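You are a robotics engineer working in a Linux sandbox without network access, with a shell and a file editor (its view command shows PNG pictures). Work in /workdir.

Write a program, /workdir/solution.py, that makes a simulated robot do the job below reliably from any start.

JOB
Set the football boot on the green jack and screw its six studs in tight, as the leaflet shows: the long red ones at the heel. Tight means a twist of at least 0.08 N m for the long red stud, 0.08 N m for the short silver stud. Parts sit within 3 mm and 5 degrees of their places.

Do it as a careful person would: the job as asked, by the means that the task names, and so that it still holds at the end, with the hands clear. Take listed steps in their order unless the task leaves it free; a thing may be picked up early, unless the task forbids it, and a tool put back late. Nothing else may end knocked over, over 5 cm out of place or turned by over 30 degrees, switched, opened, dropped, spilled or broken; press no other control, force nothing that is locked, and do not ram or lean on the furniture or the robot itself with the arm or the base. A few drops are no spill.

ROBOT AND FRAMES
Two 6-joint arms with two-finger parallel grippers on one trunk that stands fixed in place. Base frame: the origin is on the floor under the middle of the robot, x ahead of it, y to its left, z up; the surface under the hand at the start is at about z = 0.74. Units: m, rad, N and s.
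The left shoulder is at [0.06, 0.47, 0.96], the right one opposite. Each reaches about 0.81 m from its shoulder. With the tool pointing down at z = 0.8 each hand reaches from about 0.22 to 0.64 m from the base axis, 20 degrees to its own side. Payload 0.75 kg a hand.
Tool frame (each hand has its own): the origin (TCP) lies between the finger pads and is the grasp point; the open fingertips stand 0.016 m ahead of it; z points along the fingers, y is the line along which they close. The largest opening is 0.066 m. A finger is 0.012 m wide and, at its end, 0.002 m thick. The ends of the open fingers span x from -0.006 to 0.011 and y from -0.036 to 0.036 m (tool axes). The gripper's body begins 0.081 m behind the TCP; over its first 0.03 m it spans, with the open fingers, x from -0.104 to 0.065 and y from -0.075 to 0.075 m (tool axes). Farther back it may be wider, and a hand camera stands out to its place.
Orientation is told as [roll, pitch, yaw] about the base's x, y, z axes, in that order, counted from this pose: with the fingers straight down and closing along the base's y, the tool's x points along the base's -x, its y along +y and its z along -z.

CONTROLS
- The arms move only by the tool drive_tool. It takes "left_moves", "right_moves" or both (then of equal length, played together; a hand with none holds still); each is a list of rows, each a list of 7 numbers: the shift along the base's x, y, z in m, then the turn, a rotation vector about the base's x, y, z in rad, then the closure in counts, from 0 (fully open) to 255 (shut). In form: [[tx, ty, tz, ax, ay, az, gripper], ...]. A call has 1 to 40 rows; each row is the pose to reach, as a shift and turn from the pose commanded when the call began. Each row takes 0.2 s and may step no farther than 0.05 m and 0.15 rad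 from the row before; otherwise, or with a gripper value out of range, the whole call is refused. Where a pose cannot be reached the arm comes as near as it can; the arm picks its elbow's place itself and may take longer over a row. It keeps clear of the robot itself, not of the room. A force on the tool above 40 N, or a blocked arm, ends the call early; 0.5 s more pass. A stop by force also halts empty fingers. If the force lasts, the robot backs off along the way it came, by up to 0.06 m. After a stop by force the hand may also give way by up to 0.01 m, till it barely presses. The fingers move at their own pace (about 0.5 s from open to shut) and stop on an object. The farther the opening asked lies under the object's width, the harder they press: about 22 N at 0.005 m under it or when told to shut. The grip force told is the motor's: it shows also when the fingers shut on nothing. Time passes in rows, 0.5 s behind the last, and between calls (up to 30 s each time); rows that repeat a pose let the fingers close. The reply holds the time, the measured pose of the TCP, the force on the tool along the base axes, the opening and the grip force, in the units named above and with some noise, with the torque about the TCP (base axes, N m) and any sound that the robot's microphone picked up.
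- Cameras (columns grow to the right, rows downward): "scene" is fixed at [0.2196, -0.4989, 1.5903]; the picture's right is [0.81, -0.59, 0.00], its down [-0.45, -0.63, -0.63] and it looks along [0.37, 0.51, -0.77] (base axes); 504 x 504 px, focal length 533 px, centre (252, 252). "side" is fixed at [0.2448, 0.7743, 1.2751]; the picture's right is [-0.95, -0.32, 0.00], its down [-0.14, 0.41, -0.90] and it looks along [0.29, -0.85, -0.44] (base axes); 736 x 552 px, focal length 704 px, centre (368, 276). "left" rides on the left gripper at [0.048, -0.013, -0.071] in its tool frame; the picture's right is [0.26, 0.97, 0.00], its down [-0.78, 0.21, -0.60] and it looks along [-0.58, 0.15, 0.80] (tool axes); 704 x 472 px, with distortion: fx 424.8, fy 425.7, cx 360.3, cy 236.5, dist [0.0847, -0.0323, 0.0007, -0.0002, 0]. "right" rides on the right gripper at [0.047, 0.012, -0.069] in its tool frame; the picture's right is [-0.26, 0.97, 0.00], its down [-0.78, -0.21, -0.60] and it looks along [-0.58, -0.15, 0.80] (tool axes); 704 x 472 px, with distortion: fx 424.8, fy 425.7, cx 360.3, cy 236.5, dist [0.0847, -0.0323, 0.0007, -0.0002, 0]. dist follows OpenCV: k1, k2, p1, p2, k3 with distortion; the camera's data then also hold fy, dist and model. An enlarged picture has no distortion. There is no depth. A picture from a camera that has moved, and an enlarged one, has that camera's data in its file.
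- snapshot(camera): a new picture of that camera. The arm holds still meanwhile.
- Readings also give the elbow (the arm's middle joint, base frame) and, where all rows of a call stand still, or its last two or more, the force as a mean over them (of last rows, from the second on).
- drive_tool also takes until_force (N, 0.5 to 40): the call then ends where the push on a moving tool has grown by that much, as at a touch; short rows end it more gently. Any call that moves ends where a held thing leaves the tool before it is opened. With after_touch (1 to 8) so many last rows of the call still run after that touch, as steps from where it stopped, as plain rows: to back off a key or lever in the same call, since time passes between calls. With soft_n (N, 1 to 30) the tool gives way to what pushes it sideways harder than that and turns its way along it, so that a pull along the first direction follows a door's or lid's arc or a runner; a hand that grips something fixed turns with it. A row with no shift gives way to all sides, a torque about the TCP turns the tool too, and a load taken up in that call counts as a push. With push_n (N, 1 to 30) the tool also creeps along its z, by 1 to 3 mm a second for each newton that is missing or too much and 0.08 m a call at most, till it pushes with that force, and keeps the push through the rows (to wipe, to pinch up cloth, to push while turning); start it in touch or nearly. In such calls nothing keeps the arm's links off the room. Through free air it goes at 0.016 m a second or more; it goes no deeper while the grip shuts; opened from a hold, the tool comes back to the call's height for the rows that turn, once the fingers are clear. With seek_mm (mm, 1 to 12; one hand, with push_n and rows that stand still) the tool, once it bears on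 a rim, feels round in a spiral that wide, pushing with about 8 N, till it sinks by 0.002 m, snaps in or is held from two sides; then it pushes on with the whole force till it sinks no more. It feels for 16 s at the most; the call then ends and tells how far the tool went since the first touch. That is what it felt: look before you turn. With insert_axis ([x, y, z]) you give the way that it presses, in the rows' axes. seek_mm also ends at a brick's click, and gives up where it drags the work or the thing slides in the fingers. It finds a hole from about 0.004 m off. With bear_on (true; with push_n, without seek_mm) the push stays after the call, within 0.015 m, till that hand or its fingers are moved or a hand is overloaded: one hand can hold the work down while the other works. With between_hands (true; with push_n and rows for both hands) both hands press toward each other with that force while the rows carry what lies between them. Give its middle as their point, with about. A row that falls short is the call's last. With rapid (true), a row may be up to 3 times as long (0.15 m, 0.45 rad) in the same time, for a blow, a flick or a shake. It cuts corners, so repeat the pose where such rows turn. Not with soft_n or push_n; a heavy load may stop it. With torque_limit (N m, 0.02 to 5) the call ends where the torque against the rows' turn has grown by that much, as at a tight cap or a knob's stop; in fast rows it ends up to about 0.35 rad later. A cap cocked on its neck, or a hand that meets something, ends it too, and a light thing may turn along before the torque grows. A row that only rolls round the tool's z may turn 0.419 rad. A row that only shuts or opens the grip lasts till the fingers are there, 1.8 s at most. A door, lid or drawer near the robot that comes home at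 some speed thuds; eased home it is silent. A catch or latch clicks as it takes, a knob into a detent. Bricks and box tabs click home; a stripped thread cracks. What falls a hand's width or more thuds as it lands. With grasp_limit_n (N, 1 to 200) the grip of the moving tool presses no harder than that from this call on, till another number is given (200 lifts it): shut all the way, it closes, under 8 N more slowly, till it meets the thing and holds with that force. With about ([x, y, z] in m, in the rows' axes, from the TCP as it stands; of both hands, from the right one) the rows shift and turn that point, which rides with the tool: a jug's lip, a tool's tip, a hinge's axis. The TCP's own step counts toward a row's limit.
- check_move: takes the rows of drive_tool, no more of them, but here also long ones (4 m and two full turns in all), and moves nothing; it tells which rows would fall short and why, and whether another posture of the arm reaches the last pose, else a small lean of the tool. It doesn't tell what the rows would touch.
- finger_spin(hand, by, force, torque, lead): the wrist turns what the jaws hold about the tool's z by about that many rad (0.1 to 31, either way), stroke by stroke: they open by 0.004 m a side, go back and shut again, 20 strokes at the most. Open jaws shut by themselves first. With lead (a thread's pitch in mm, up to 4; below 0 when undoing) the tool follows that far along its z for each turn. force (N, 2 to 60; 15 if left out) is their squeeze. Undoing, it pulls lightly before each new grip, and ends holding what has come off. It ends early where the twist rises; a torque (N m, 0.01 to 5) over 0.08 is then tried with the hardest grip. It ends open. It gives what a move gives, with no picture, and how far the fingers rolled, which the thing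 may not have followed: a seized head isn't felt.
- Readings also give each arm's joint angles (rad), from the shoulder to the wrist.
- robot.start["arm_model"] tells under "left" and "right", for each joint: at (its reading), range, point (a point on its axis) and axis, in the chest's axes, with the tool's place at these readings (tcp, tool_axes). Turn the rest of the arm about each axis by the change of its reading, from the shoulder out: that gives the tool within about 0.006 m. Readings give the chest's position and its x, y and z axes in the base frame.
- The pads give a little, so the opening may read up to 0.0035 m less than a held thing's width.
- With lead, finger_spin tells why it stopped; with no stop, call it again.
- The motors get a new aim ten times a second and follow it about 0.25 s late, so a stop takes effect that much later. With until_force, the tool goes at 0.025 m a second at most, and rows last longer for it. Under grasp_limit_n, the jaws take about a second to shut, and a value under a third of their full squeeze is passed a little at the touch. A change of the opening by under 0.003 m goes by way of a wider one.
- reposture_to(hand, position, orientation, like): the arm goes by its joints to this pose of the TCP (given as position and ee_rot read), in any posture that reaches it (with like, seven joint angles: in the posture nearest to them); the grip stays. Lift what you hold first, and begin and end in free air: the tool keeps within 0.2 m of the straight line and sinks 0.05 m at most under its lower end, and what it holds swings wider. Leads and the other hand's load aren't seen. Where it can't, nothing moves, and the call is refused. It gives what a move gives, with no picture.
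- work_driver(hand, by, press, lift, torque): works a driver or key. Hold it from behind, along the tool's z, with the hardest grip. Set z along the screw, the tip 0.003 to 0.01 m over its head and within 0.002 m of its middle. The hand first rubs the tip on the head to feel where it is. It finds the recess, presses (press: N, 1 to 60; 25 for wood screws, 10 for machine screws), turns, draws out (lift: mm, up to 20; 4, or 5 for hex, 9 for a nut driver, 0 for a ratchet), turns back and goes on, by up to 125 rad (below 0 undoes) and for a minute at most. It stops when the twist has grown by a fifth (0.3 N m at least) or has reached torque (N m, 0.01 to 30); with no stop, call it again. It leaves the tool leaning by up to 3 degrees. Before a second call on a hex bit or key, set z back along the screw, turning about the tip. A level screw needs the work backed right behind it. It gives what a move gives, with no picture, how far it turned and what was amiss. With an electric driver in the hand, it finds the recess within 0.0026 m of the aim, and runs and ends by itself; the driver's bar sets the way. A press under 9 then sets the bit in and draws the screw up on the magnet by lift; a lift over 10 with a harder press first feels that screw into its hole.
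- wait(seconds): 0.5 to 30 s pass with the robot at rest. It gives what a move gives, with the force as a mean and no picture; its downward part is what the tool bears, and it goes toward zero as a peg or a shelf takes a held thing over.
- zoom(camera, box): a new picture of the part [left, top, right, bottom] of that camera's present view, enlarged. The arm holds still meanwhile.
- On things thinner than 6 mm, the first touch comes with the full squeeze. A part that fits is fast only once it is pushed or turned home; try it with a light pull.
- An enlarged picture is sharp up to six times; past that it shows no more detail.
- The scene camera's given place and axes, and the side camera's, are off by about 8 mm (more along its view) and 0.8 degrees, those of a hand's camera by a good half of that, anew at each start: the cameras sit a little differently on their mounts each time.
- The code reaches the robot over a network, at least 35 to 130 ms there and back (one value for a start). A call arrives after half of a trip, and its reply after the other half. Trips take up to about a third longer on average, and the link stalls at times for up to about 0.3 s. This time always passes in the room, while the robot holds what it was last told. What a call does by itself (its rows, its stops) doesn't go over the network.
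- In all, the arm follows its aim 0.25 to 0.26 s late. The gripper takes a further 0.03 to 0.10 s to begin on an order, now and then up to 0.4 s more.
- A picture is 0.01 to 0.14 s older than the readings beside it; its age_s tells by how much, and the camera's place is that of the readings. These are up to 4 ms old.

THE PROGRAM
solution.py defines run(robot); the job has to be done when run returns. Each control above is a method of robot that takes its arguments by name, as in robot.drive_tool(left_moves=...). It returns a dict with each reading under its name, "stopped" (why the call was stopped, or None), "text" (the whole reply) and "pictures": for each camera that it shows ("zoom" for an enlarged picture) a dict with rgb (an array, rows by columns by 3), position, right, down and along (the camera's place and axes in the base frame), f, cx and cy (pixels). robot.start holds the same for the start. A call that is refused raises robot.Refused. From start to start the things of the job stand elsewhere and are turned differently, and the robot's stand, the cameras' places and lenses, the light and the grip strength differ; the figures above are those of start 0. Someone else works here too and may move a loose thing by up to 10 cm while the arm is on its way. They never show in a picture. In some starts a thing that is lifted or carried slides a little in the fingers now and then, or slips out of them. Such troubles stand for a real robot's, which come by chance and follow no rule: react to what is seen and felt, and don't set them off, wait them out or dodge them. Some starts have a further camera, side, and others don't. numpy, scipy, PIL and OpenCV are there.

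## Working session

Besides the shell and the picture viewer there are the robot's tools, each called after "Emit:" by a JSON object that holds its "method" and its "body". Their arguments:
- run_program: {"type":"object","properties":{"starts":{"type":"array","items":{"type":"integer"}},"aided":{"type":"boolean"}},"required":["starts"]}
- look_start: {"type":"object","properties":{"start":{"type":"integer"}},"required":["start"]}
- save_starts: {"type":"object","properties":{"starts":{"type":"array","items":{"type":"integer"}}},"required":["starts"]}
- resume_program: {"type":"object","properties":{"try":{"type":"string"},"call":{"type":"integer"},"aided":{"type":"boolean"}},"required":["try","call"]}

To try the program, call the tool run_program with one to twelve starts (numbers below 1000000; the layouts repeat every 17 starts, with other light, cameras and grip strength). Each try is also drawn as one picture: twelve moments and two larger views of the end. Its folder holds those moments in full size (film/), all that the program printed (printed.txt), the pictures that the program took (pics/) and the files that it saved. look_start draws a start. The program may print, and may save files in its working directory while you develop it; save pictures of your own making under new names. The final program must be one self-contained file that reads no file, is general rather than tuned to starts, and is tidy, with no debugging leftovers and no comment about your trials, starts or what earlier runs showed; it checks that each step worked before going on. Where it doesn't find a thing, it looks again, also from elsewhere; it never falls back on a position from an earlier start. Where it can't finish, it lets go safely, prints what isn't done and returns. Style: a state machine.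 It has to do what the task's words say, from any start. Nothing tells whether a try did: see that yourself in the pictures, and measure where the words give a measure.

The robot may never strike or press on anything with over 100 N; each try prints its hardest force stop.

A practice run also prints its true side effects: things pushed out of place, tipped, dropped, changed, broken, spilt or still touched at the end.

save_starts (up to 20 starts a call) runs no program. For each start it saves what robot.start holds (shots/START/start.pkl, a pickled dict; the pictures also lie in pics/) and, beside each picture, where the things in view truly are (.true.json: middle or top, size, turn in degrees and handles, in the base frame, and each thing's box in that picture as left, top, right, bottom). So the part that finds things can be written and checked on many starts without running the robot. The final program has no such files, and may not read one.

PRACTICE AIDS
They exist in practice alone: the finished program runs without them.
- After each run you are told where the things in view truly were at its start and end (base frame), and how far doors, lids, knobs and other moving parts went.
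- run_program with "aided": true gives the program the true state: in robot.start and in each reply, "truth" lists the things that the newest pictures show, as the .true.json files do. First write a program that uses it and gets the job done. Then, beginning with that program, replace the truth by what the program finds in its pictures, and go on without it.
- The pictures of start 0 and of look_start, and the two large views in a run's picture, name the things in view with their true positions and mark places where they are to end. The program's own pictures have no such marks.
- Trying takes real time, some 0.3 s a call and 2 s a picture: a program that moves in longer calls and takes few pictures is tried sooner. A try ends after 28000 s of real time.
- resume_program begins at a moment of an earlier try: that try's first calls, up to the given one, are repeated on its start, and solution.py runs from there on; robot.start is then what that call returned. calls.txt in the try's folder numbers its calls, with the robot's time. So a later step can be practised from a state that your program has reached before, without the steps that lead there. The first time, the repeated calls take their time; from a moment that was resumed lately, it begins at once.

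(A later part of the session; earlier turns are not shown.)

```bash
cd /workdir && ls && wc -l src/*.py
```

```text
build.py
dev
pics
runs
shots
solution.py
src
start0
tmp
  154 src/a_head.py
  320 src/b_arm.py
  510 src/c_see.py
  211 src/d_look.py
  576 src/e_job.py
 1771 total
```

```bash
cd /workdir && cat src/a_head.py src/b_arm.py
```

```text
"""Sets the football boot on the jack and screws its six studs in.

The jack stands beyond the reach of an upright tool, so the hands lean and turn each stud
about its own axis in strokes of a sixth of a turn. Every picture of a known part also
calibrates the arm that took it. Poses are 4 x 4 matrices; units are m, rad and N.
"""
from contextlib import suppress
from itertools import product

import cv2
import numpy as np
from scipy import ndimage
from scipy.spatial.transform import Rotation

MM = 0.001
DEG = np.pi / 180
X, Y, Z = np.eye(3)
TABLE = 0.74

# Boot frame: y towards the toe, z out of the sole, z = 0 at the sockets' mouths.
SOCKETS = MM * np.array([[-20.5, -86.9, 0], [20.5, -86.9, 0], [-26.0, 26.87, 0],
                         [24.0, 26.87, 0], [-22.14, 76.33, 0], [25.86, 76.33, 0]])
SOCKET_NAMES = {2: 'far ball', 3: 'near ball', 4: 'far toe', 5: 'near toe', 0: 'far heel', 1: 'near heel'}
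FAR_HEEL, NEAR_HEEL, FOREFOOT = 0, 1, (2, 3, 4, 5)
SOCKET_BORE, SOCKET_RING, SOCKET_BOSS, BOSS_RADIUS = 2.7 * MM, 3.97 * MM, 6.5 * MM, 9.8 * MM
SOLE_ON_BOARD = TABLE + 130 * MM
SOLE_ON_JACK = 158 * MM
SOLE_AREA = 0.0148
BALANCE_EDGE = MM * np.array([-32.3, -11.2, -7])
LAST_HOLE = MM * np.array([0, -82.2, -108])
BOOT_WEIGHT = 3.0
TOE_REST = MM * np.array([0, 76, -36])

# Jack frame: on the table under the plate's middle, y towards the fork.
PLATE = MM * np.array([44.7, 114.7, 15.55])
PLATE_ROUNDING = 4.55 * MM
BOLTS = np.array([[sx * 32 * MM, sy * 100 * MM, PLATE[2]] for sx in (1, -1) for sy in (1, -1)])
WASHER = 8.08 * MM
PIN_TOP = MM * np.array([0, -82.2, 68.2])
PIN_RADIUS = 4.37 * MM

# Block frame: the middle of its top, x along it. Stud frame: under the hexagon, x to a flat.
BLOCK_TOP = TABLE + 20 * MM
SEATS = MM * np.array([[x, y, 0] for x in (-50, 0, 50) for y in (-25, 25)])
FLATS = 16 * MM
HEX_HEIGHT = 8 * MM
STUD_HEIGHT = {'silver': 12.7 * MM, 'red': 17.7 * MM}
STUD_MIDDLE = 9 * MM * Z
SHANK_LENGTH = 5 * MM
SHANK_RADIUS = 2.5 * MM
STUD_TIP = -SHANK_LENGTH * Z
PITCH, THREAD_LENGTH = 0.8 * MM, 4.2 * MM

# Hand: the corners of a fingertip's inner face, the finger's edges, and the cameras' mounts.
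OPEN = 0.066
TIP_NEAR, TIP_FAR = MM * np.array([8.3, 0, 16.9]), MM * np.array([-1.6, 0, 16.9])
TIP = (TIP_NEAR + TIP_FAR) / 2
TIP_THICKNESS = 2.15 * MM
OUTER_EDGE, INNER_EDGE = np.array([0.207, 0.417, -1]), np.array([-0.345, 0.092, -1])
MOUNTS = {'left': [0.04823, -0.01276, -0.07021, -0.54403, -0.41814, 1.26401],
          'right': [0.04786, 0.01282, -0.07003, -0.44838, -0.5819, 1.75895]}
ARM_LENGTH, HAND_LENGTH, ELBOW_KINK = 0.606, 0.2, 0.197
EASY_REACH, FULL_REACH = 0.578, 0.597
SHOULDER_LIFTS = 14.2
LEAN, FAR_LEAN, STROKE = 42 * DEG, 50 * DEG, 60 * DEG
ROUND_STUD, CLEAR_OF_STUD = 26 * MM, 34 * MM
BOOT_GAPS, STUD_GAPS = (52 * MM, 65 * MM), (13.8 * MM, 16.5 * MM)

# Covariance of the pose of a part that may have been pushed about on the table.
MOVED = np.diag([0.01, 0.01, 0, 0, 0, 0.1]) ** 2


class Setback(Exception):
    """A step did not work."""


# ---------------------------------------------------------------- geometry

def unit(v):
    return v / np.maximum(np.linalg.norm(v, axis=-1, keepdims=True), 1e-12)


def pose(place=(0, 0, 0), axes=None):
    result = np.eye(4)
    result[:3, 3] = place
    if axes is not None:
        result[:3, :3] = axes
    return result


def turn(vector):
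    return cv2.Rodrigues(np.asarray(vector, float))[0]


def from_vector(v):
    return pose(v[:3], turn(v[3:]))


def to_vector(frame):
    return np.r_[frame[:3, 3], Rotation.from_matrix(frame[:3, :3]).as_rotvec()]


def inverse(frame):
    return pose(-frame[:3, 3] @ frame[:3, :3], frame[:3, :3].T)


def carry(frame, points):
    return np.asarray(points) @ frame[:3, :3].T + frame[:3, 3]


def apart(frame, other, points):
    """The farthest that any of a part's points lies from itself in two poses."""
    return np.linalg.norm(carry(frame, points) - carry(other, points), axis=-1).max()


def heading_of(v):
    return np.arctan2(v[1], v[0])


def wrapped(angle, period=2 * np.pi):
    return (angle + period / 2) % period - period / 2


def tilt_of(frame):
    return np.arccos(np.clip(frame[2, 2], -1, 1))


def leaning(heading, lean):
    """Axes of a tool whose fingers point down and, by the lean, towards the heading."""
    return turn(heading * Z) @ turn(-lean * Y) @ np.diag([-1.0, 1.0, -1.0])


def tool_at(place, axes, point=TIP):
    """Pose of the tool that has one of its points at the given place."""
    return pose(place - axes @ point, axes)


def about(point, vector):
    """A turn about a point."""
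    return tool_at(point, turn(vector), point)


def eased(count):
    return (1 - np.cos(np.pi * np.arange(1, count + 1) / count)) / 2


def between(start, goal, speed, point):
    """Poses, a row apart, that take a point of the tool straight from the start to the goal."""
    start = start @ pose(point)
    step = to_vector(inverse(start) @ goal @ pose(point))
    seconds = max(np.linalg.norm(step[:3]), 0.2 * np.linalg.norm(step[3:])) / speed
    return [start @ from_vector(step * share) @ pose(-point) for share in (0, *eased(int(seconds / 0.2) + 2))]


# ---------------------------------------------------------------- arms

class Link:
    """The robot and its latest readings."""

    def __init__(self, robot):
        self.robot = robot
        self.reading = robot.start

    def call(self, control, **arguments):
        try:
            reply = getattr(self.robot, control)(**arguments)
        except self.robot.Refused as refusal:
            raise Setback(f'{control} was refused: {refusal}')
        if 'left_position' in reply:
            self.reading = reply
        return reply


class Arm:
    """Kinematics, calibration and friction-compensated motion of one arm."""

    JOINTS = [0, 1, 3, 4, 5, 6]
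    # Spread of the calibration: joint offsets, the base's pose and the camera's mount.
    SPREAD = np.r_[0.02, 0.01, 0.01, 0.04, 0.04, 0.04, [0.006] * 3, 0.003, 0.003, 0.001,
                   0.003, 0.003, 0.007, [0.006] * 3]
    STIFFNESS = np.array([120.0, 125.0, 125.0, 42.0, 80.0, 30.0])
    DEAD_BAND = np.array([2.8, 3.0, 7.5, 3.5, 4.5, 4.5]) / 1000
    DEAD_BAND_PER_LOAD = np.array([0, 1.0, 0, 0, 0, 0]) / 1000
    SAG_PER_LOAD = np.array([0, 1.75, 1.6, 7.8, 5.0, 0]) / 1000
    LEAST_TRAVEL = np.array([0.3, 1.5, 1.0, 1.0, 1.0, 1.0]) / 1000
    UNSTEADINESS = np.array([0.3, 0.8, 0.5, 0.5, 0.4, 0.3]) * MM
    LEARNING = np.array([0.12, 0.2, 0.12, 0.06, 0.06, 0.06])
    TRIM_RANGE = np.array([3, 12, 14, 6, 6, 6]) / 1000
    BAND_RANGE = np.array([1.5, 8, 4, 2, 2, 2]) / 1000

    def __init__(self, link, side):
        self.link, self.side = link, side
        model = link.reading['arm_model'][side]
        chest = pose(link.reading['chest position'], np.array(link.reading['chest axes']).T)
        self.zero = np.array(model['at'])[self.JOINTS]
        self.limits = np.array(model['range'])[self.JOINTS]
        self.points = carry(chest, model['point'])[self.JOINTS]
        self.axes = unit(np.array(model['axis'])[self.JOINTS] @ chest[:3, :3].T)
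        tool_axes = Rotation.from_matrix(np.array(model['tool_axes']).T).as_matrix()
        self.rest = chest @ pose(model['tcp'], tool_axes)
        self.shoulder = self.points[1]
        self.outward = np.sign(self.shoulder[1])
        self.lens = Lens(link.reading['pictures'][side])
        self.calibration = np.zeros(18)
        self.reading_offset = np.zeros(3)
        self.commanded = self.read_pose()
        self.adrift = True
        self.opening = OPEN
        self.load = 0.0
        self.point = TIP
        self.usable = np.ones(6)
        self.allowance = np.zeros(3)
        self.trim, self.extra_band = np.zeros((2, 6))

    def read(self, name):
        return np.array(self.link.reading[f'{self.side}_{name}'])

    def read_pose(self):
        axes = Rotation.from_euler('xyz', self.read('ee_rot')).as_matrix() @ leaning(0, 0)
        return pose(self.read('position'), axes)

    def chain(self, joints):
        """The tool's pose, and a point and the axis of each joint, as the motors have it."""
        frame, points, axes = np.eye(4), [], []
        for point, axis, angle in zip(self.points, self.axes, joints - self.zero):
            points.append(carry(frame, point))
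            axes.append(frame[:3, :3] @ axis)
            rotation = turn(axis * angle)
            frame = frame @ pose(point - rotation @ point, rotation)
        return frame @ self.rest, np.array(points), np.array(axes)

    def unchain(self, goal, joints):
        """The joint angles at which the chain ends at the goal; None out of reach."""
        joints = np.array(joints, float)
        for _ in range(40):
            frame, points, axes = self.chain(joints)
            miss = np.r_[goal[:3, 3] - frame[:3, 3], to_vector(goal @ inverse(frame))[3:]]
            if np.abs(miss).max() < 2e-6:
                return joints
            slope = np.vstack([np.cross(axes, frame[:3, 3] - points).T, axes.T])
            step = np.linalg.solve(slope.T @ slope + 1e-7 * np.eye(6), slope.T @ miss)
            joints += step * min(1.0, 0.4 / np.abs(step).max())
        return None

    def joints(self, read_pose=None):
        """The motors' angles, refined by the finer reading of the tool's pose."""
        coarse = self.read('joint angles')[self.JOINTS]
        if read_pose is None:
            read_pose = pose(self.reading_offset) @ self.read_pose()
        fine = self.unchain(read_pose, coarse)
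        return coarse if fine is None else fine

    def base(self):
        return pose(self.shoulder) @ from_vector(self.calibration[6:12]) @ pose(-self.shoulder)

    def mount(self):
        return from_vector(MOUNTS[self.side]) @ from_vector(self.calibration[12:])

    def tool(self, joints=None):
        """Where the tool truly is."""
        joints = self.joints() if joints is None else joints
        return self.base() @ self.chain(joints + self.calibration[:6])[0]

    def stretch(self, goal):
        """How far the wrist is from the shoulder with the tool at the goal."""
        return np.linalg.norm(carry(inverse(self.base()) @ goal, -HAND_LENGTH * Z) - self.shoulder)

    def posture(self, goal):
        """Rough joint angles for a pose, with the elbow up and the wrist bent forwards."""
        wrist = carry(goal, -HAND_LENGTH * Z) - self.shoulder
        fold = np.arccos(min(np.linalg.norm(wrist) / ARM_LENGTH, 1))
        rise = np.arcsin(unit(wrist)[2])
        joints = np.array([heading_of(wrist) * self.axes[0, 2], np.pi / 2 - rise - fold - ELBOW_KINK,
                           2 * fold + ELBOW_KINK, 0, 0, 0])
        frame, _, axes = self.chain(joints)
        forearm = np.array([np.cross(axes[4], axes[3]), axes[4], axes[3]])
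        joints[3:] = Rotation.from_matrix(forearm @ goal[:3, :3] @ frame[:3, :3].T @ forearm.T).as_euler('ZYZ')
        joints[5] *= np.sign(axes[3] @ axes[5])
        return joints

    def solve(self, goal, near=None):
        """The motors' angles that truly bring the tool to the goal; None if there are none."""
        if self.stretch(goal) > FULL_REACH:
            return None
        goal = inverse(self.base()) @ goal
        joints = self.unchain(goal, self.posture(goal) if near is None else near + self.calibration[:6])
        if joints is None:
            return None
        joints -= self.calibration[:6]
        free = np.all((joints > self.limits[:, 0] + 0.06) & (joints < self.limits[:, 1] - 0.11))
        return joints if free and joints[4] > 0.12 else None

    def bearing(self, place):
        return heading_of(place - self.shoulder)

    def torques(self, joints, push=0.0):
        """What each joint bears of the arm's own weight, and of its load and a downward push."""
        frame, points, axes = self.chain(joints)
        weights = ((2, 11.8, (points[1] + points[2]) / 2), (3, 9.8, (points[2] + points[4]) / 2),
                   (4, 3.9, points[4]), (6, 9.8, carry(frame, [-0.008, 0, -0.11])))
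        own = np.zeros(6)
        for count, weight, centre in weights:
            own[:count] -= weight * np.cross(axes[:count], centre - points[:count])[:, 2]
        return own, (push - self.load) * np.cross(axes, carry(frame, TIP) - points)[:, 2]

    def strain(self, joints, weight):
        """What the shoulder bears with a further weight in the hand."""
        return sum(self.torques(joints, -weight))[1]

    def aim(self, joints, sense, push=0.0):
        """The command that brings the joints here, each moving in the given sense."""
        own, outer = self.torques(joints, push)
        band = self.DEAD_BAND + self.DEAD_BAND_PER_LOAD * (np.abs(own) + self.load) + self.extra_band
        return self.chain(joints + sense * band - self.SAG_PER_LOAD * own - outer / self.STIFFNESS + self.trim)[0]

    def send(self, commands, **options):
        """Plays commanded poses, one a row, splitting steps that are too long."""
        frames, before = [], self.commanded
        for command in commands:
            step = to_vector(inverse(before) @ command)
            parts = int(max(np.linalg.norm(step[:3]) / 0.045, np.linalg.norm(step[3:]) / 0.13)) + 1
            frames += [before @ from_vector(step * (k + 1) / parts) for k in range(parts)]
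            before = command
        closure = float(np.clip(255 * (1 - self.opening / OPEN), 0, 255))
        while frames:
            batch, frames = frames[:40], frames[40:]
            rows = [[*(frame[:3, 3] - self.commanded[:3, 3]).tolist(),
                     *to_vector(frame @ inverse(self.commanded))[3:].tolist(), closure]
                    for frame in batch]
            reply = self.link.call('drive_tool', **{f'{self.side}_moves': rows}, **options)
            if reply['stopped']:
                self.commanded, self.adrift = self.read_pose(), True
                raise Setback(reply['stopped'].split(';')[0])
            self.commanded = batch[-1]

    def lead(self, path, push=0.0):
        """The commands that take the joints along a path, each led by its dead band."""
        path = np.array(path)
        path = np.where(np.ptp(path, axis=0) > self.LEAST_TRAVEL, path, path[0])
        sense, commands = np.zeros(6), []
        for before, joints in zip(path, path[1:]):
            sense = np.clip(sense + (joints - before) / 0.0003, -1, 1)
            commands.append(self.aim(joints, sense, push))
        return commands + commands[-1:] * 2, sense

    def follow(self, path, push=0.0, free=True):
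        """Moves through joint angles; long moves in free air teach the dead bands."""
        start = self.joints()
        commands, sense = self.lead([start, *path], push)
        self.send(commands)
        if free:
            taught = (np.abs(sense) == 1) & (sense * (path[-1] - start) > 0.03)
            short = np.clip(path[-1] - self.joints(), -0.008, 0.008) * taught * self.LEARNING
            self.trim = np.clip(self.trim + short, -self.TRIM_RANGE, self.TRIM_RANGE)
            self.extra_band = np.clip(self.extra_band + sense * short, -self.BAND_RANGE, self.BAND_RANGE)

    def plan(self, goals):
        """The joint angles for each of a run of poses."""
        path = [self.joints()]
        for goal in goals:
            path.append(self.solve(goal, path[-1]))
            if path[-1] is None:
                raise Setback(f'the {self.side} hand cannot reach {goal[:3, 3].round(3)}')
        return path[1:]

    def trace(self, goals, **options):
        """Moves the tool through poses, one a row."""
        self.follow(self.plan(goals), **options)

    def line(self, goal, speed=0.08, **options):
        """Moves the fingertips straight to the goal."""
        self.trace(between(self.tool(), goal, speed, TIP)[1:], **options)

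    def swing(self, goal, speed=0.6):
        """Moves to the goal by the joints, never sinking under the lower of the two ends."""
        start, end = self.joints(), self.solve(goal)
        if end is None:
            raise Setback(f'the {self.side} hand cannot reach {goal[:3, 3].round(3)}')
        travel = np.abs((end - start) * [1.5, 1.5, 1.2, 0.7, 0.7, 0.7]).max()
        heights = self.tool(start)[2, 3], goal[2, 3]
        path = []
        for share in eased(int(travel / speed / 0.2) + 3):
            joints = start + share * (end - start)
            place = self.tool(joints)[:3, 3]
            dip = max(0.0, np.interp(share, (0, 1), heights) - place[2])
            joints[1] -= dip / np.linalg.norm((place - self.shoulder)[:2])
            path.append(joints)
        self.follow(path)

    def miss(self, goal):
        return carry(goal, self.point) - carry(self.tool(), self.point)

    def steps(self, goal):
        """For each choice of joints, their change towards a near goal and the squared miss that it leaves."""
        frame, points, axes = self.chain(self.joints() + self.calibration[:6])
        slope = np.vstack([np.cross(axes, carry(frame, self.point) - points).T, 0.04 * axes.T])
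        miss = np.r_[self.miss(goal), 0.04 * to_vector(goal @ inverse(self.tool()))[3:]]
        for used in np.array(list(product((1, 0), repeat=6))) * self.usable:
            if used.any():
                step = np.linalg.lstsq(slope * used, miss, rcond=1e-6)[0] * used
                yield step, np.sum((slope @ step - miss) ** 2)

    def nudge(self, goal):
        """Moves towards a near goal by the fewest joints that will do."""
        start = self.joints()
        step, _ = min(self.steps(goal), key=lambda each: each[1] + np.sum(self.UNSTEADINESS[each[0] != 0] ** 2))
        miss = self.miss(goal)  # dbg
        self.follow([start + share * step for share in eased(int(np.abs(step).max() / 0.01) + 2)])
        note('nudge', miss * 1000, 'step', step * 1000, 'short', (start + step - self.joints()) * 1000)  # dbg

    def settle(self, goal, across=0.7 * MM, height=MM, tries=8):
        """Nudges until the fingertips rest at the goal; tells whether they do."""
        for left in range(tries, -1, -1):
            miss = self.miss(goal)
            if np.linalg.norm(miss[:2]) < across and abs(miss[2]) < height:
                return True
            if left:
                self.nudge(goal)
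        return False

    def glide(self, goals):
        """Moves through poses, allowing for what the arm has lately fallen short."""
        self.send(self.lead(self.plan([pose(self.allowance) @ goal for goal in goals]))[0])

    def arrive(self, goal, rise=6 * MM):
        """Comes down to a near goal with a run-up that stretches the arm, so that no big joint sticks."""
        place, wrist = carry(goal, [self.point, -HAND_LENGTH * Z])
        lever = np.cross(wrist - place, unit(self.shoulder - wrist))
        bend = 5 * MM * lever / (lever @ lever)
        way_in = [pose(share * rise * Z) @ about(place, share * bend) @ goal for share in (1, *(1 - eased(8)))]
        self.glide(between(pose(-self.allowance) @ self.tool(), way_in[0], 0.03, self.point) + way_in[1:])

    def home_in(self, goal, across, height, tries=6):
        """Arrives again and again, learning the allowance, until the tool rests at the goal."""
        for attempt in range(tries):
            self.arrive(goal)
            miss = self.miss(goal)
            self.allowance = self.allowance + miss * (0.5 if attempt else 0.8)
            note('arrived', miss * 1000, 'allowance', self.allowance * 1000)  # dbg
            if np.linalg.norm(miss[:2]) < across and abs(miss[2]) < height:
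                return True
        return False

    def gap(self):
        return float(self.read('finger_gap'))

    def holds(self, gaps):
        return not self.opening and gaps[0] < self.gap() < gaps[1]

    def grip(self, opening, squeeze=200):
        self.opening = opening
        self.send([self.commanded] * 2, grasp_limit_n=squeeze)
        return self.gap()

    def reposture(self, goal):
        """Goes to a pose by the robot's own means, after which the commanded pose is known exactly."""
        angles = Rotation.from_matrix(goal[:3, :3] @ leaning(0, 0)).as_euler('xyz')
        self.link.call('reposture_to', hand=self.side, position=goal[:3, 3].tolist(), orientation=angles.tolist())
        self.commanded, self.adrift = goal, False

    def snapshot(self):
        view = View(self.link.call('snapshot', camera=self.side)['pictures'][self.side], self)
        offset = self.chain(view.joints)[0][:3, 3] - self.read('position')
        self.reading_offset = (self.reading_offset + offset) / 2
        return view

    def close_up(self, place, half_height=19 * MM):
        seen = carry(inverse(self.tool() @ self.mount()), place)
        half = np.minimum(half_height * self.lens.focal[1] / seen[2] / self.lens.size[1], 0.5) * self.lens.size
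        middle = np.clip(self.lens.pixels(seen), half, self.lens.size - half)
        box = [int(edge) for edge in (*(middle - half), *(middle + half))]
        return CloseUp(View(self.link.call('zoom', camera=self.side, box=box)['pictures']['zoom'], self))
```

```bash
cd /workdir && sed -n 1,420p src/e_job.py
```

```text
# ---------------------------------------------------------------- the job

class Job:
    """The state machine. A state is a method that returns the next one; after a setback comes the remedy."""

    PATIENCE = 7

    def __init__(self, robot):
        self.link = Link(robot)
        self.left, self.right = Arm(self.link, 'left'), Arm(self.link, 'right')
        self.bench = Bench([self.left, self.right])
        self.remedy, self.setbacks = self.look_round, 0
        self.views = []
        # The boot: whether it is on the jack, the tool's pose on it, and how it hangs over the pin.
        self.on_jack = False
        self.grasp = self.way_out = self.pitch = self.hole = None
        # The studs: the sockets that are done, and the hand, way and state of the one being worked on.
        self.tight = set()
        self.arm = self.colour = self.seat = self.target = self.heading = self.lean = None
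        self.in_hand = self.height = self.turned = None

    def run(self, state):
        while state:
            checkpoint(self, state)  # dbg
            try:
                state = state()
            except Setback as setback:
                note('SETBACK', setback); tb(); ts()  # dbg
                print(f'{state.__name__}: {setback}')
                self.setbacks += 1
                state = self.remedy if self.setbacks < self.PATIENCE else self.give_up

    # ------------------------------------------------------------ getting about

    def parking_place(self, arm):
        return pose([0.3, 0.36 * arm.outward, TABLE + 0.29], leaning(0, 0))

    def park(self, arm):
        if np.linalg.norm(arm.miss(self.parking_place(arm))) > 0.03:
            arm.swing(self.parking_place(arm))
        if arm.adrift:
            arm.reposture(self.parking_place(arm))

    def withdraw(self, arm):
        """Takes a hand up off the work, clear of the boot on the jack, and parks it."""
        tool = arm.tool()
        rise = TABLE + SOLE_ON_JACK + 0.06 - carry(tool, TIP)[2]
        if rise > 0:
            arm.line(pose(rise * Z + 0.2 * rise * unit(arm.shoulder - tool[:3, 3])) @ tool, 0.05)
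        self.park(arm)

    def sweep(self, arm, ahead):
        """Pictures of an arm's half of the table."""
        views = []
        for heading in (0, -45, 15):
            arm.swing(pose([ahead, 0.23 * arm.outward, TABLE + 0.3], leaning(heading * DEG * arm.outward, 0)))
            views.append(arm.snapshot())
        return views

    def search(self, name, arm):
        """Takes in the rough pose of a part; after each setback it is sought from other places."""
        arm.opening = OPEN
        guess = self.bench.spot(name, self.views or self.sweep(arm, (0.34, 0.4, 0.28)[self.setbacks % 3]))
        if guess is None:
            raise Setback(f'the {name} is not seen')
        self.bench.put(name, guess, height=0.002)

    def look_round(self):
        """Sweeps both cameras over the table, which also shows how they sit on the hands."""
        self.views = []
        for arm in self.bench.arms:
            arm.reposture(pose([0.32, 0.26 * arm.outward, TABLE + 0.3], leaning(0, 0)))
        for arm in self.bench.arms:
            views = self.sweep(arm, (0.32, 0.37, 0.27)[self.setbacks % 3])
            if not self.bench.see_fingers(views):
                raise Setback(f'the {arm.side} camera does not show its fingers')
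            self.views += views
        return self.find_jack

    def find_jack(self):
        bench = self.bench
        self.search('jack', self.right)
        for arm in (self.right, self.left):
            self.park(bench.other(arm))
            seen = [bench.see_jack(bench.look(arm, carry(bench.where('jack'), BOLTS * [1.4, 1.15, 1]), *view))
                    for view in ((0, 0, 0.33), (20 * DEG * arm.outward, 10 * DEG, 0.33))]
            if not any(seen):
                raise Setback(f'the {arm.side} camera does not make out the jack')
        return self.find_boot

    # ------------------------------------------------------------ the boot

    def seated(self):
        return self.bench.where('jack') @ pose(SOLE_ON_JACK * Z)

    def over_jack(self):
        return np.linalg.norm((self.left.tool() - self.seated())[:2, 3]) < 0.06

    def find_boot(self):
        bench, self.remedy = self.bench, self.recover_boot
        self.search('boot', self.left)
        self.views = []
        for view in ((0, 0, 0.3), (25 * DEG, 20 * DEG, 0.24), (-20 * DEG, 5 * DEG, 0.22), (-35 * DEG, 35 * DEG, 0.22)):
            seen = bench.see_boot(bench.look(self.left, carry(bench.where('boot'), SOCKETS), *view), 5)
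        if not seen:
            raise Setback("the boot's sockets are not made out")
        return self.reach_for_boot

    def boot_grasp(self):
        """The tool's pose where the boot balances, leaning sideways only as far as the reach asks."""
        for sideways in np.arange(8, 22, 2) * DEG:
            axes = turn(sideways * Y)
            grasp = tool_at(BALANCE_EDGE + axes @ (MM * np.array([30.7, 0, -7])), axes @ leaning(90 * DEG, LEAN))
            soles = self.bench.where('boot'), pose(0.02 * Z) @ self.seated()
            if max(self.left.stretch(sole @ grasp) for sole in soles) < EASY_REACH - 0.02:
                break
        return grasp, axes[:, 2]

    def reach_for_boot(self):
        """Comes down over the waist, where the boot is narrowest, and checks that it is still there."""
        arm, bench, self.remedy = self.left, self.bench, self.recover_boot
        boot = bench.where('boot')
        self.grasp, self.way_out = self.boot_grasp()
        at_waist = pose(-14 * MM * Y) @ self.grasp
        for move, height, sockets in ((arm.swing, 0.08, 3), (arm.line, 0.04, 2)):
            move(bench.where('boot') @ pose(height * self.way_out) @ at_waist)
            if not bench.see_boot(arm.snapshot(), sockets) or apart(bench.where('boot'), boot, SOCKETS) > 6 * MM:
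                raise Setback('the boot is no longer where it was')
        arm.line(bench.where('boot') @ at_waist, 0.04)
        arm.line(bench.where('boot') @ self.grasp, 0.02)
        arm.settle(bench.where('boot') @ self.grasp, MM, 1.5 * MM, 5)
        if np.linalg.norm(arm.miss(bench.where('boot') @ self.grasp)) > 4 * MM:
            raise Setback('the fingers do not get down beside the boot')
        arm.grip(0)
        if not arm.holds(BOOT_GAPS):
            raise Setback('the fingers are not round the boot')
        self.grasp = inverse(bench.where('boot')) @ arm.tool()
        return self.watch_boot if self.over_jack() else self.lift_boot

    def lift_boot(self):
        """Lifts the boot. If it is too far out for the shoulder's strength, its heel is first drawn nearer."""
        arm, boot = self.left, self.bench.where('boot')
        for angle in np.arange(0, 15, 2) * DEG:
            start = boot @ about(TOE_REST, angle * Z) @ self.grasp
            if arm.strain(arm.plan([start])[0], BOOT_WEIGHT) < SHOULDER_LIFTS - 0.2 * self.setbacks:
                break
        if angle:
            arm.line(start, 0.02, free=False)
            st(arm, 'swivelled %.0f' % (angle / DEG)); tb()  # dbg
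        start, arm.load = arm.tool(), BOOT_WEIGHT
        arm.line(pose(0.03 * Z) @ start, 0.02)
        if (arm.tool() - start)[2, 3] < 0.015:
            arm.line(start, 0.02, free=False)
            arm.grip(OPEN)
            raise Setback('the boot does not come up')
        arm.line(pose(0.095 * Z) @ start, 0.06)
        return self.carry_boot

    def carry_boot(self):
        arm, seated = self.left, self.seated()
        arm.swing(pose(0.055 * Z + 0.015 * unit(arm.shoulder - seated[:3, 3])) @ seated @ self.grasp, 0.35)
        return self.watch_boot

    def held_boot(self):
        """The held boot's pose in the jack's frame, as the right camera sees it."""
        boot = self.bench.see_held_boot(self.right.snapshot(), self.left.tool() @ inverse(self.grasp))
        if boot is None:
            raise Setback('the boot is not seen in the hand')
        self.grasp = inverse(boot) @ self.left.tool()
        self.left.point = carry(inverse(self.grasp), LAST_HOLE)
        boot = inverse(self.bench.where('jack')) @ boot
        self.hole = carry(boot, LAST_HOLE) - PIN_TOP
        note('boot in jack', to_vector(boot) * 1000, 'hole-pin', self.hole * 1000, 'tip in boot', carry(self.grasp, TIP) * 1000)  # dbg
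        return boot

    def hole_over_pin(self, height):
        """The tool's pose that has the last's hole so high over the pin."""
        for roll in np.arange(4) * DEG:
            boot = tool_at(PIN_TOP + MM * Y + height * Z, turn(self.pitch * X) @ turn(roll * Y), LAST_HOLE)
            goal = self.bench.where('jack') @ boot @ self.grasp
            if self.left.stretch(goal) < EASY_REACH - 0.006:
                break
        return goal

    def watch_boot(self):
        """Puts the right camera over the jack, and brings the boot down near the pin."""
        arm, bench = self.left, self.bench
        points = np.vstack([carry(pose(0.055 * Z) @ self.seated(), SOCKETS), carry(self.seated(), SOCKETS),
                            carry(bench.where('jack'), BOLTS)])
        bench.see_jack(bench.look(self.right, points, 0, 0, 0.33, TABLE + 0.27))
        self.pitch = np.clip(np.arcsin(self.held_boot()[2, 1]), -2 * DEG, 5 * DEG)
        arm.load = BOOT_WEIGHT
        if self.hole[2] > 20 * MM:
            arm.line(self.hole_over_pin(12 * MM), 0.02)
            self.held_boot()
        # Out here the shoulder could not lift the boot again, so it keeps still.
        arm.usable[1] = 0
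        return self.align_boot

    def align_boot(self):
        """Brings the last's hole over the pin."""
        arm = self.left
        if self.hole[2] < 0:
            arm.settle(pose((6 * MM - self.hole[2]) * Z) @ arm.tool(), 3 * MM, 3 * MM, 3)
        for _ in range(3):
            arm.settle(self.hole_over_pin(6 * MM), 0.8 * MM, 3 * MM, 4)
            self.held_boot()
            if np.linalg.norm(self.hole[:2] - [0, MM]) < 1.3 * MM:
                break
        return self.feel_for_pin

    def tremble(self, shift, rows):
        """Shifts the held boot with a tremor, which keeps it from sticking on the pin."""
        arm = self.left
        step, _ = next(arm.steps(pose(shift) @ arm.tool()))
        row = np.arange(1, rows + 1)[:, None]
        arm.follow(arm.joints() + row / rows * step + np.sin(row * np.pi / 3) * [0, 0, 0, 0, 0, 0.008], free=False)
        self.held_boot()

    def feel_for_pin(self):
        """Lowers the boot, and steers it off the pin's round top until the pin is in."""
        for _ in range(4):
            self.tremble(self.bench.where('jack')[:3, :3] @ (-8 * MM * Z - self.hole), 24)
            if np.linalg.norm(self.hole[:2]) > 4 * MM:
                break
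            if self.hole[2] < -4.5 * MM:
                return self.lower_boot
        raise Setback('the pin does not enter the last')

    def lower_boot(self):
        arm = self.left
        arm.usable[1] = 1
        for _ in range(4):
            left_to_go = (arm.tool() - self.seated() @ self.grasp)[2, 3]
            if left_to_go < 2.5 * MM:
                break
            self.tremble(-(left_to_go + 3 * MM) * Z, 18)
        arm.load, arm.point = 0, TIP
        arm.line(arm.tool(), free=False)
        arm.grip(OPEN)
        arm.line(pose(self.seated()[:3, :3] @ (0.05 * self.way_out - 0.01 * Y)) @ arm.tool(), 0.03)
        return self.check_boot

    def check_boot(self):
        """Looks at the boot on the jack with both cameras, which also fits both arms to its sockets."""
        bench, seen = self.bench, 0
        bench.put('boot', self.seated(), tilt=0.05)
        for arm in bench.arms:
            self.park(bench.other(arm))
            for wish in ((0, 10 * DEG, 0.26), (0, 35 * DEG, 0.2)):
                view = bench.look(arm, carry(self.seated(), SOCKETS), *wish, TABLE + 0.21)
                seen += bench.see_boot(view, 5)
                bench.see_jack(view)
        note('seated', seen, to_vector(inverse(self.seated()) @ bench.where('boot')) * 1000, 'jack', to_vector(bench.where('jack')) * 1000); tb()  # dbg
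        if seen < 2:
            raise Setback('the boot is not seen on the jack')
        if apart(bench.where('boot'), self.seated(), [LAST_HOLE, TOE_REST]) > 4 * MM:
            self.park(self.right)
            self.remedy = self.reach_for_boot
            raise Setback('the boot does not sit right on the jack')
        self.on_jack, self.setbacks = True, 0
        return self.choose_stud

    def recover_boot(self):
        """Goes on from wherever the boot is now: in the hand, on the jack or on its board."""
        arm, self.views = self.left, []
        if arm.holds(BOOT_GAPS):
            if self.over_jack():
                return self.watch_boot
            self.put_down(arm)
        arm.usable[1], arm.load, arm.point = 1, 0, TIP
        at_jack = self.over_jack()
        arm.grip(OPEN)
        self.park(self.right)
        self.withdraw(arm)
        return self.check_boot if at_jack else self.find_boot

    # ------------------------------------------------------------ fetching a stud

    def socket(self):
        return self.bench.where('boot') @ pose(SOCKETS[self.target])

    def start_heading(self, arm):
        return arm.bearing(self.socket()[:3, 3]) + STROKE / 2

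    def choose_stud(self):
        """The forefoot comes first. Red studs go by way of the near heel socket, which both hands reach."""
        self.remedy, self.arm, self.in_hand, self.height = self.recover_stud, self.right, None, None
        waiting = [socket for socket in SOCKET_NAMES if socket not in self.tight]
        if not waiting:
            return self.finish
        if waiting[0] in FOREFOOT:
            self.colour, self.target, self.lean = 'silver', waiting[0], LEAN
            self.heading = self.start_heading(self.right)
        else:
            self.colour, self.target, self.lean = 'red', NEAR_HEEL, FAR_LEAN
            self.heading = self.start_heading(self.left) + STROKE
        return self.find_block

    def look_at_block(self, *wish):
        seats = carry(self.bench.where('block'), SEATS[list(self.bench.stock), None] + ring(15 * MM, 6 * MM, 4))
        return self.bench.see_block(self.bench.look(self.right, seats.reshape(-1, 3), *wish, TABLE + 0.2))

    def find_block(self):
        self.right.opening = OPEN
        if 'block' not in self.bench.parts or not self.look_at_block(30 * DEG, 10 * DEG, 0.25):
            self.search('block', self.right)
            if not any([self.look_at_block(0, 0, 0.27), self.look_at_block(45 * DEG, 20 * DEG, 0.22)]):
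                raise Setback('the studs are not made out in their block')
        return self.reach_for_stud

    def stud_grasp(self):
        """The seat and the heading at which the right hand has the most room to take a stud."""
        arm, stock, block, options = self.right, self.bench.stock, self.bench.where('block'), []
        tops = carry(block, [SEATS[seat] + STUD_HEIGHT[colour] * Z for seat, colour in stock.items()])
        for seat, sixth in product(stock, range(6)):
            place, heading = carry(block, SEATS[seat]), heading_of(block[:3, 1]) + sixth * STROKE
            aside = wrapped(heading - arm.bearing(place))
            if stock[seat] == self.colour and 0 < aside < 100 * DEG:
                goal = tool_at(place, leaning(heading, self.lean), TIP_NEAR)
                joints = arm.solve(goal)
                if joints is not None and arm.stretch(goal) < EASY_REACH:
                    room = np.linalg.norm(carry(goal, arm.mount()[:3, 3]) - tops, axis=1).min()
                    merit = min(room / 0.04, 1) + min(joints[4] / 0.5, 1) - 0.2 * abs(aside - 50 * DEG)
                    options.append((merit, seat, heading))
        if not options:
            raise Setback(f'no {self.colour} stud is within reach')
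        note('grasp', np.array(max(options)))  # dbg
        return max(options)[1:]

    def reach_for_stud(self):
        """Comes down round a stud in the block, checking on the way that it is still there."""
        arm, bench = self.right, self.bench
        self.seat, heading = self.stud_grasp()

        def over(height):
            place = carry(bench.where('block'), SEATS[self.seat] + height * Z)
            return tool_at(place, leaning(heading, self.lean), TIP_NEAR)

        arm.opening, arm.point = CLEAR_OF_STUD, TIP_NEAR
        arm.swing(over(0.18))
        arm.line(over(26 * MM))
        for height in (12 * MM, 2.5 * MM):
            close_up = arm.close_up(carry(over(5 * MM), TIP_NEAR))
            if not bench.see_detail(close_up, 'block', pose(SEATS[self.seat]), stud_edges):
                raise Setback('the stud is no longer where it was')
            arm.home_in(over(height), 1.2 * MM, 1.5 * MM)
        self.take_stud(carry(bench.where('block'), SEATS[self.seat]))
        arm.line(over(0.18))
        return self.carry_stud

    def take_stud(self, place):
        """Shuts the fingers on the stud that stands here and draws it out of its hole."""
        arm = self.arm
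        arm.grip(0)
        if not arm.holds(STUD_GAPS):
            raise Setback('the fingers are not on the flats of a stud')
        tool = arm.tool()
        self.in_hand, self.height = inverse(tool) @ pose(place, turn(heading_of(tool[:3, 1]) * Z)), None
        self.in_hand[1, 3] = 0
        arm.line(pose(15 * MM * Z) @ tool, 0.012)

    def stud_over(self, height):
        """The tool's pose that has the held stud upright, with its tip so high over the socket."""
        self.arm.point = carry(self.in_hand, STUD_TIP)
        stud = tool_at(self.socket()[:3, 3] + height * Z, turn((self.heading + np.pi / 2) * Z), STUD_TIP)
        return stud @ inverse(self.in_hand)

    def carry_stud(self):
        """Brings the stud over its socket, and the other hand to where it sees both from the side."""
        arm, watcher = self.arm, self.bench.other(self.arm)
        arm.swing(self.stud_over(0.04))
        across = (85, 70, 100)[self.setbacks % 3] * DEG * arm.outward
        goal = self.bench.watchpoint(watcher, self.socket()[:3, 3], self.heading + across)
        watcher.opening = OPEN
        watcher.swing(pose(0.03 * Z - 0.05 * goal[:3, 2]) @ goal)
        watcher.line(goal)
        arm.line(self.stud_over(13 * MM), 0.03)
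        arm.home_in(self.stud_over(7 * MM), 2 * MM, 2 * MM)
        return self.set_stud

    def watch_stud(self):
        """Where the held stud's tip is from the socket, as both cameras see it."""
        socket, tool = self.socket(), self.arm.tool()
        close_ups = [arm.close_up(socket[:3, 3] + 7 * MM * Z) for arm in self.bench.arms]
        stud = stud_at_socket(close_ups, socket, tool @ self.in_hand)
        overlay(close_ups, socket, stud)  # dbg
        if stud is None:
            raise Setback('the stud is not seen over its socket')
        self.in_hand = inverse(tool) @ stud
        note('tip', (carry(stud, STUD_TIP) - socket[:3, 3]) * 1000, 'tilt', stud[:2, 2] / DEG, 'in hand', (carry(self.in_hand, STUD_TIP) - TIP_NEAR) * 1000)  # dbg
        return carry(stud, STUD_TIP) - socket[:3, 3]

    def set_stud(self):
        """Lowers the stud until both cameras show its tip in the socket."""
        arm = self.arm
        self.watch_stud()
        for _ in range(8):
            arm.home_in(self.stud_over(3 * MM), 0.8 * MM, 1.2 * MM, 4)
            arm.arrive(self.stud_over(-2.5 * MM), 8 * MM)
            tip = self.watch_stud()
            if np.linalg.norm(tip[:2]) < 0.8 * MM and tip[2] < -0.45 * MM:
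                self.withdraw(self.bench.other(arm))
                return self.hand_over if (arm, self.colour) == (self.right, 'red') else self.start_thread
        raise Setback('the stud does not go into its socket')

    def let_stud_stand(self, turned):
        self.arm.grip(ROUND_STUD)
        self.bench.stock.pop(self.seat, None)
        self.arm.point, self.in_hand = TIP_NEAR, None
        self.turned, self.height = turned, THREAD_LENGTH - PITCH * turned / (2 * np.pi)

    def hand_over(self):
        """Leaves the red stud standing in its socket for the left hand."""
        self.let_stud_stand(0)
        self.withdraw(self.right)
        self.arm, self.heading, self.lean = self.left, self.heading - STROKE, LEAN
        return self.come_round_stud

    def come_round_stud(self):
```

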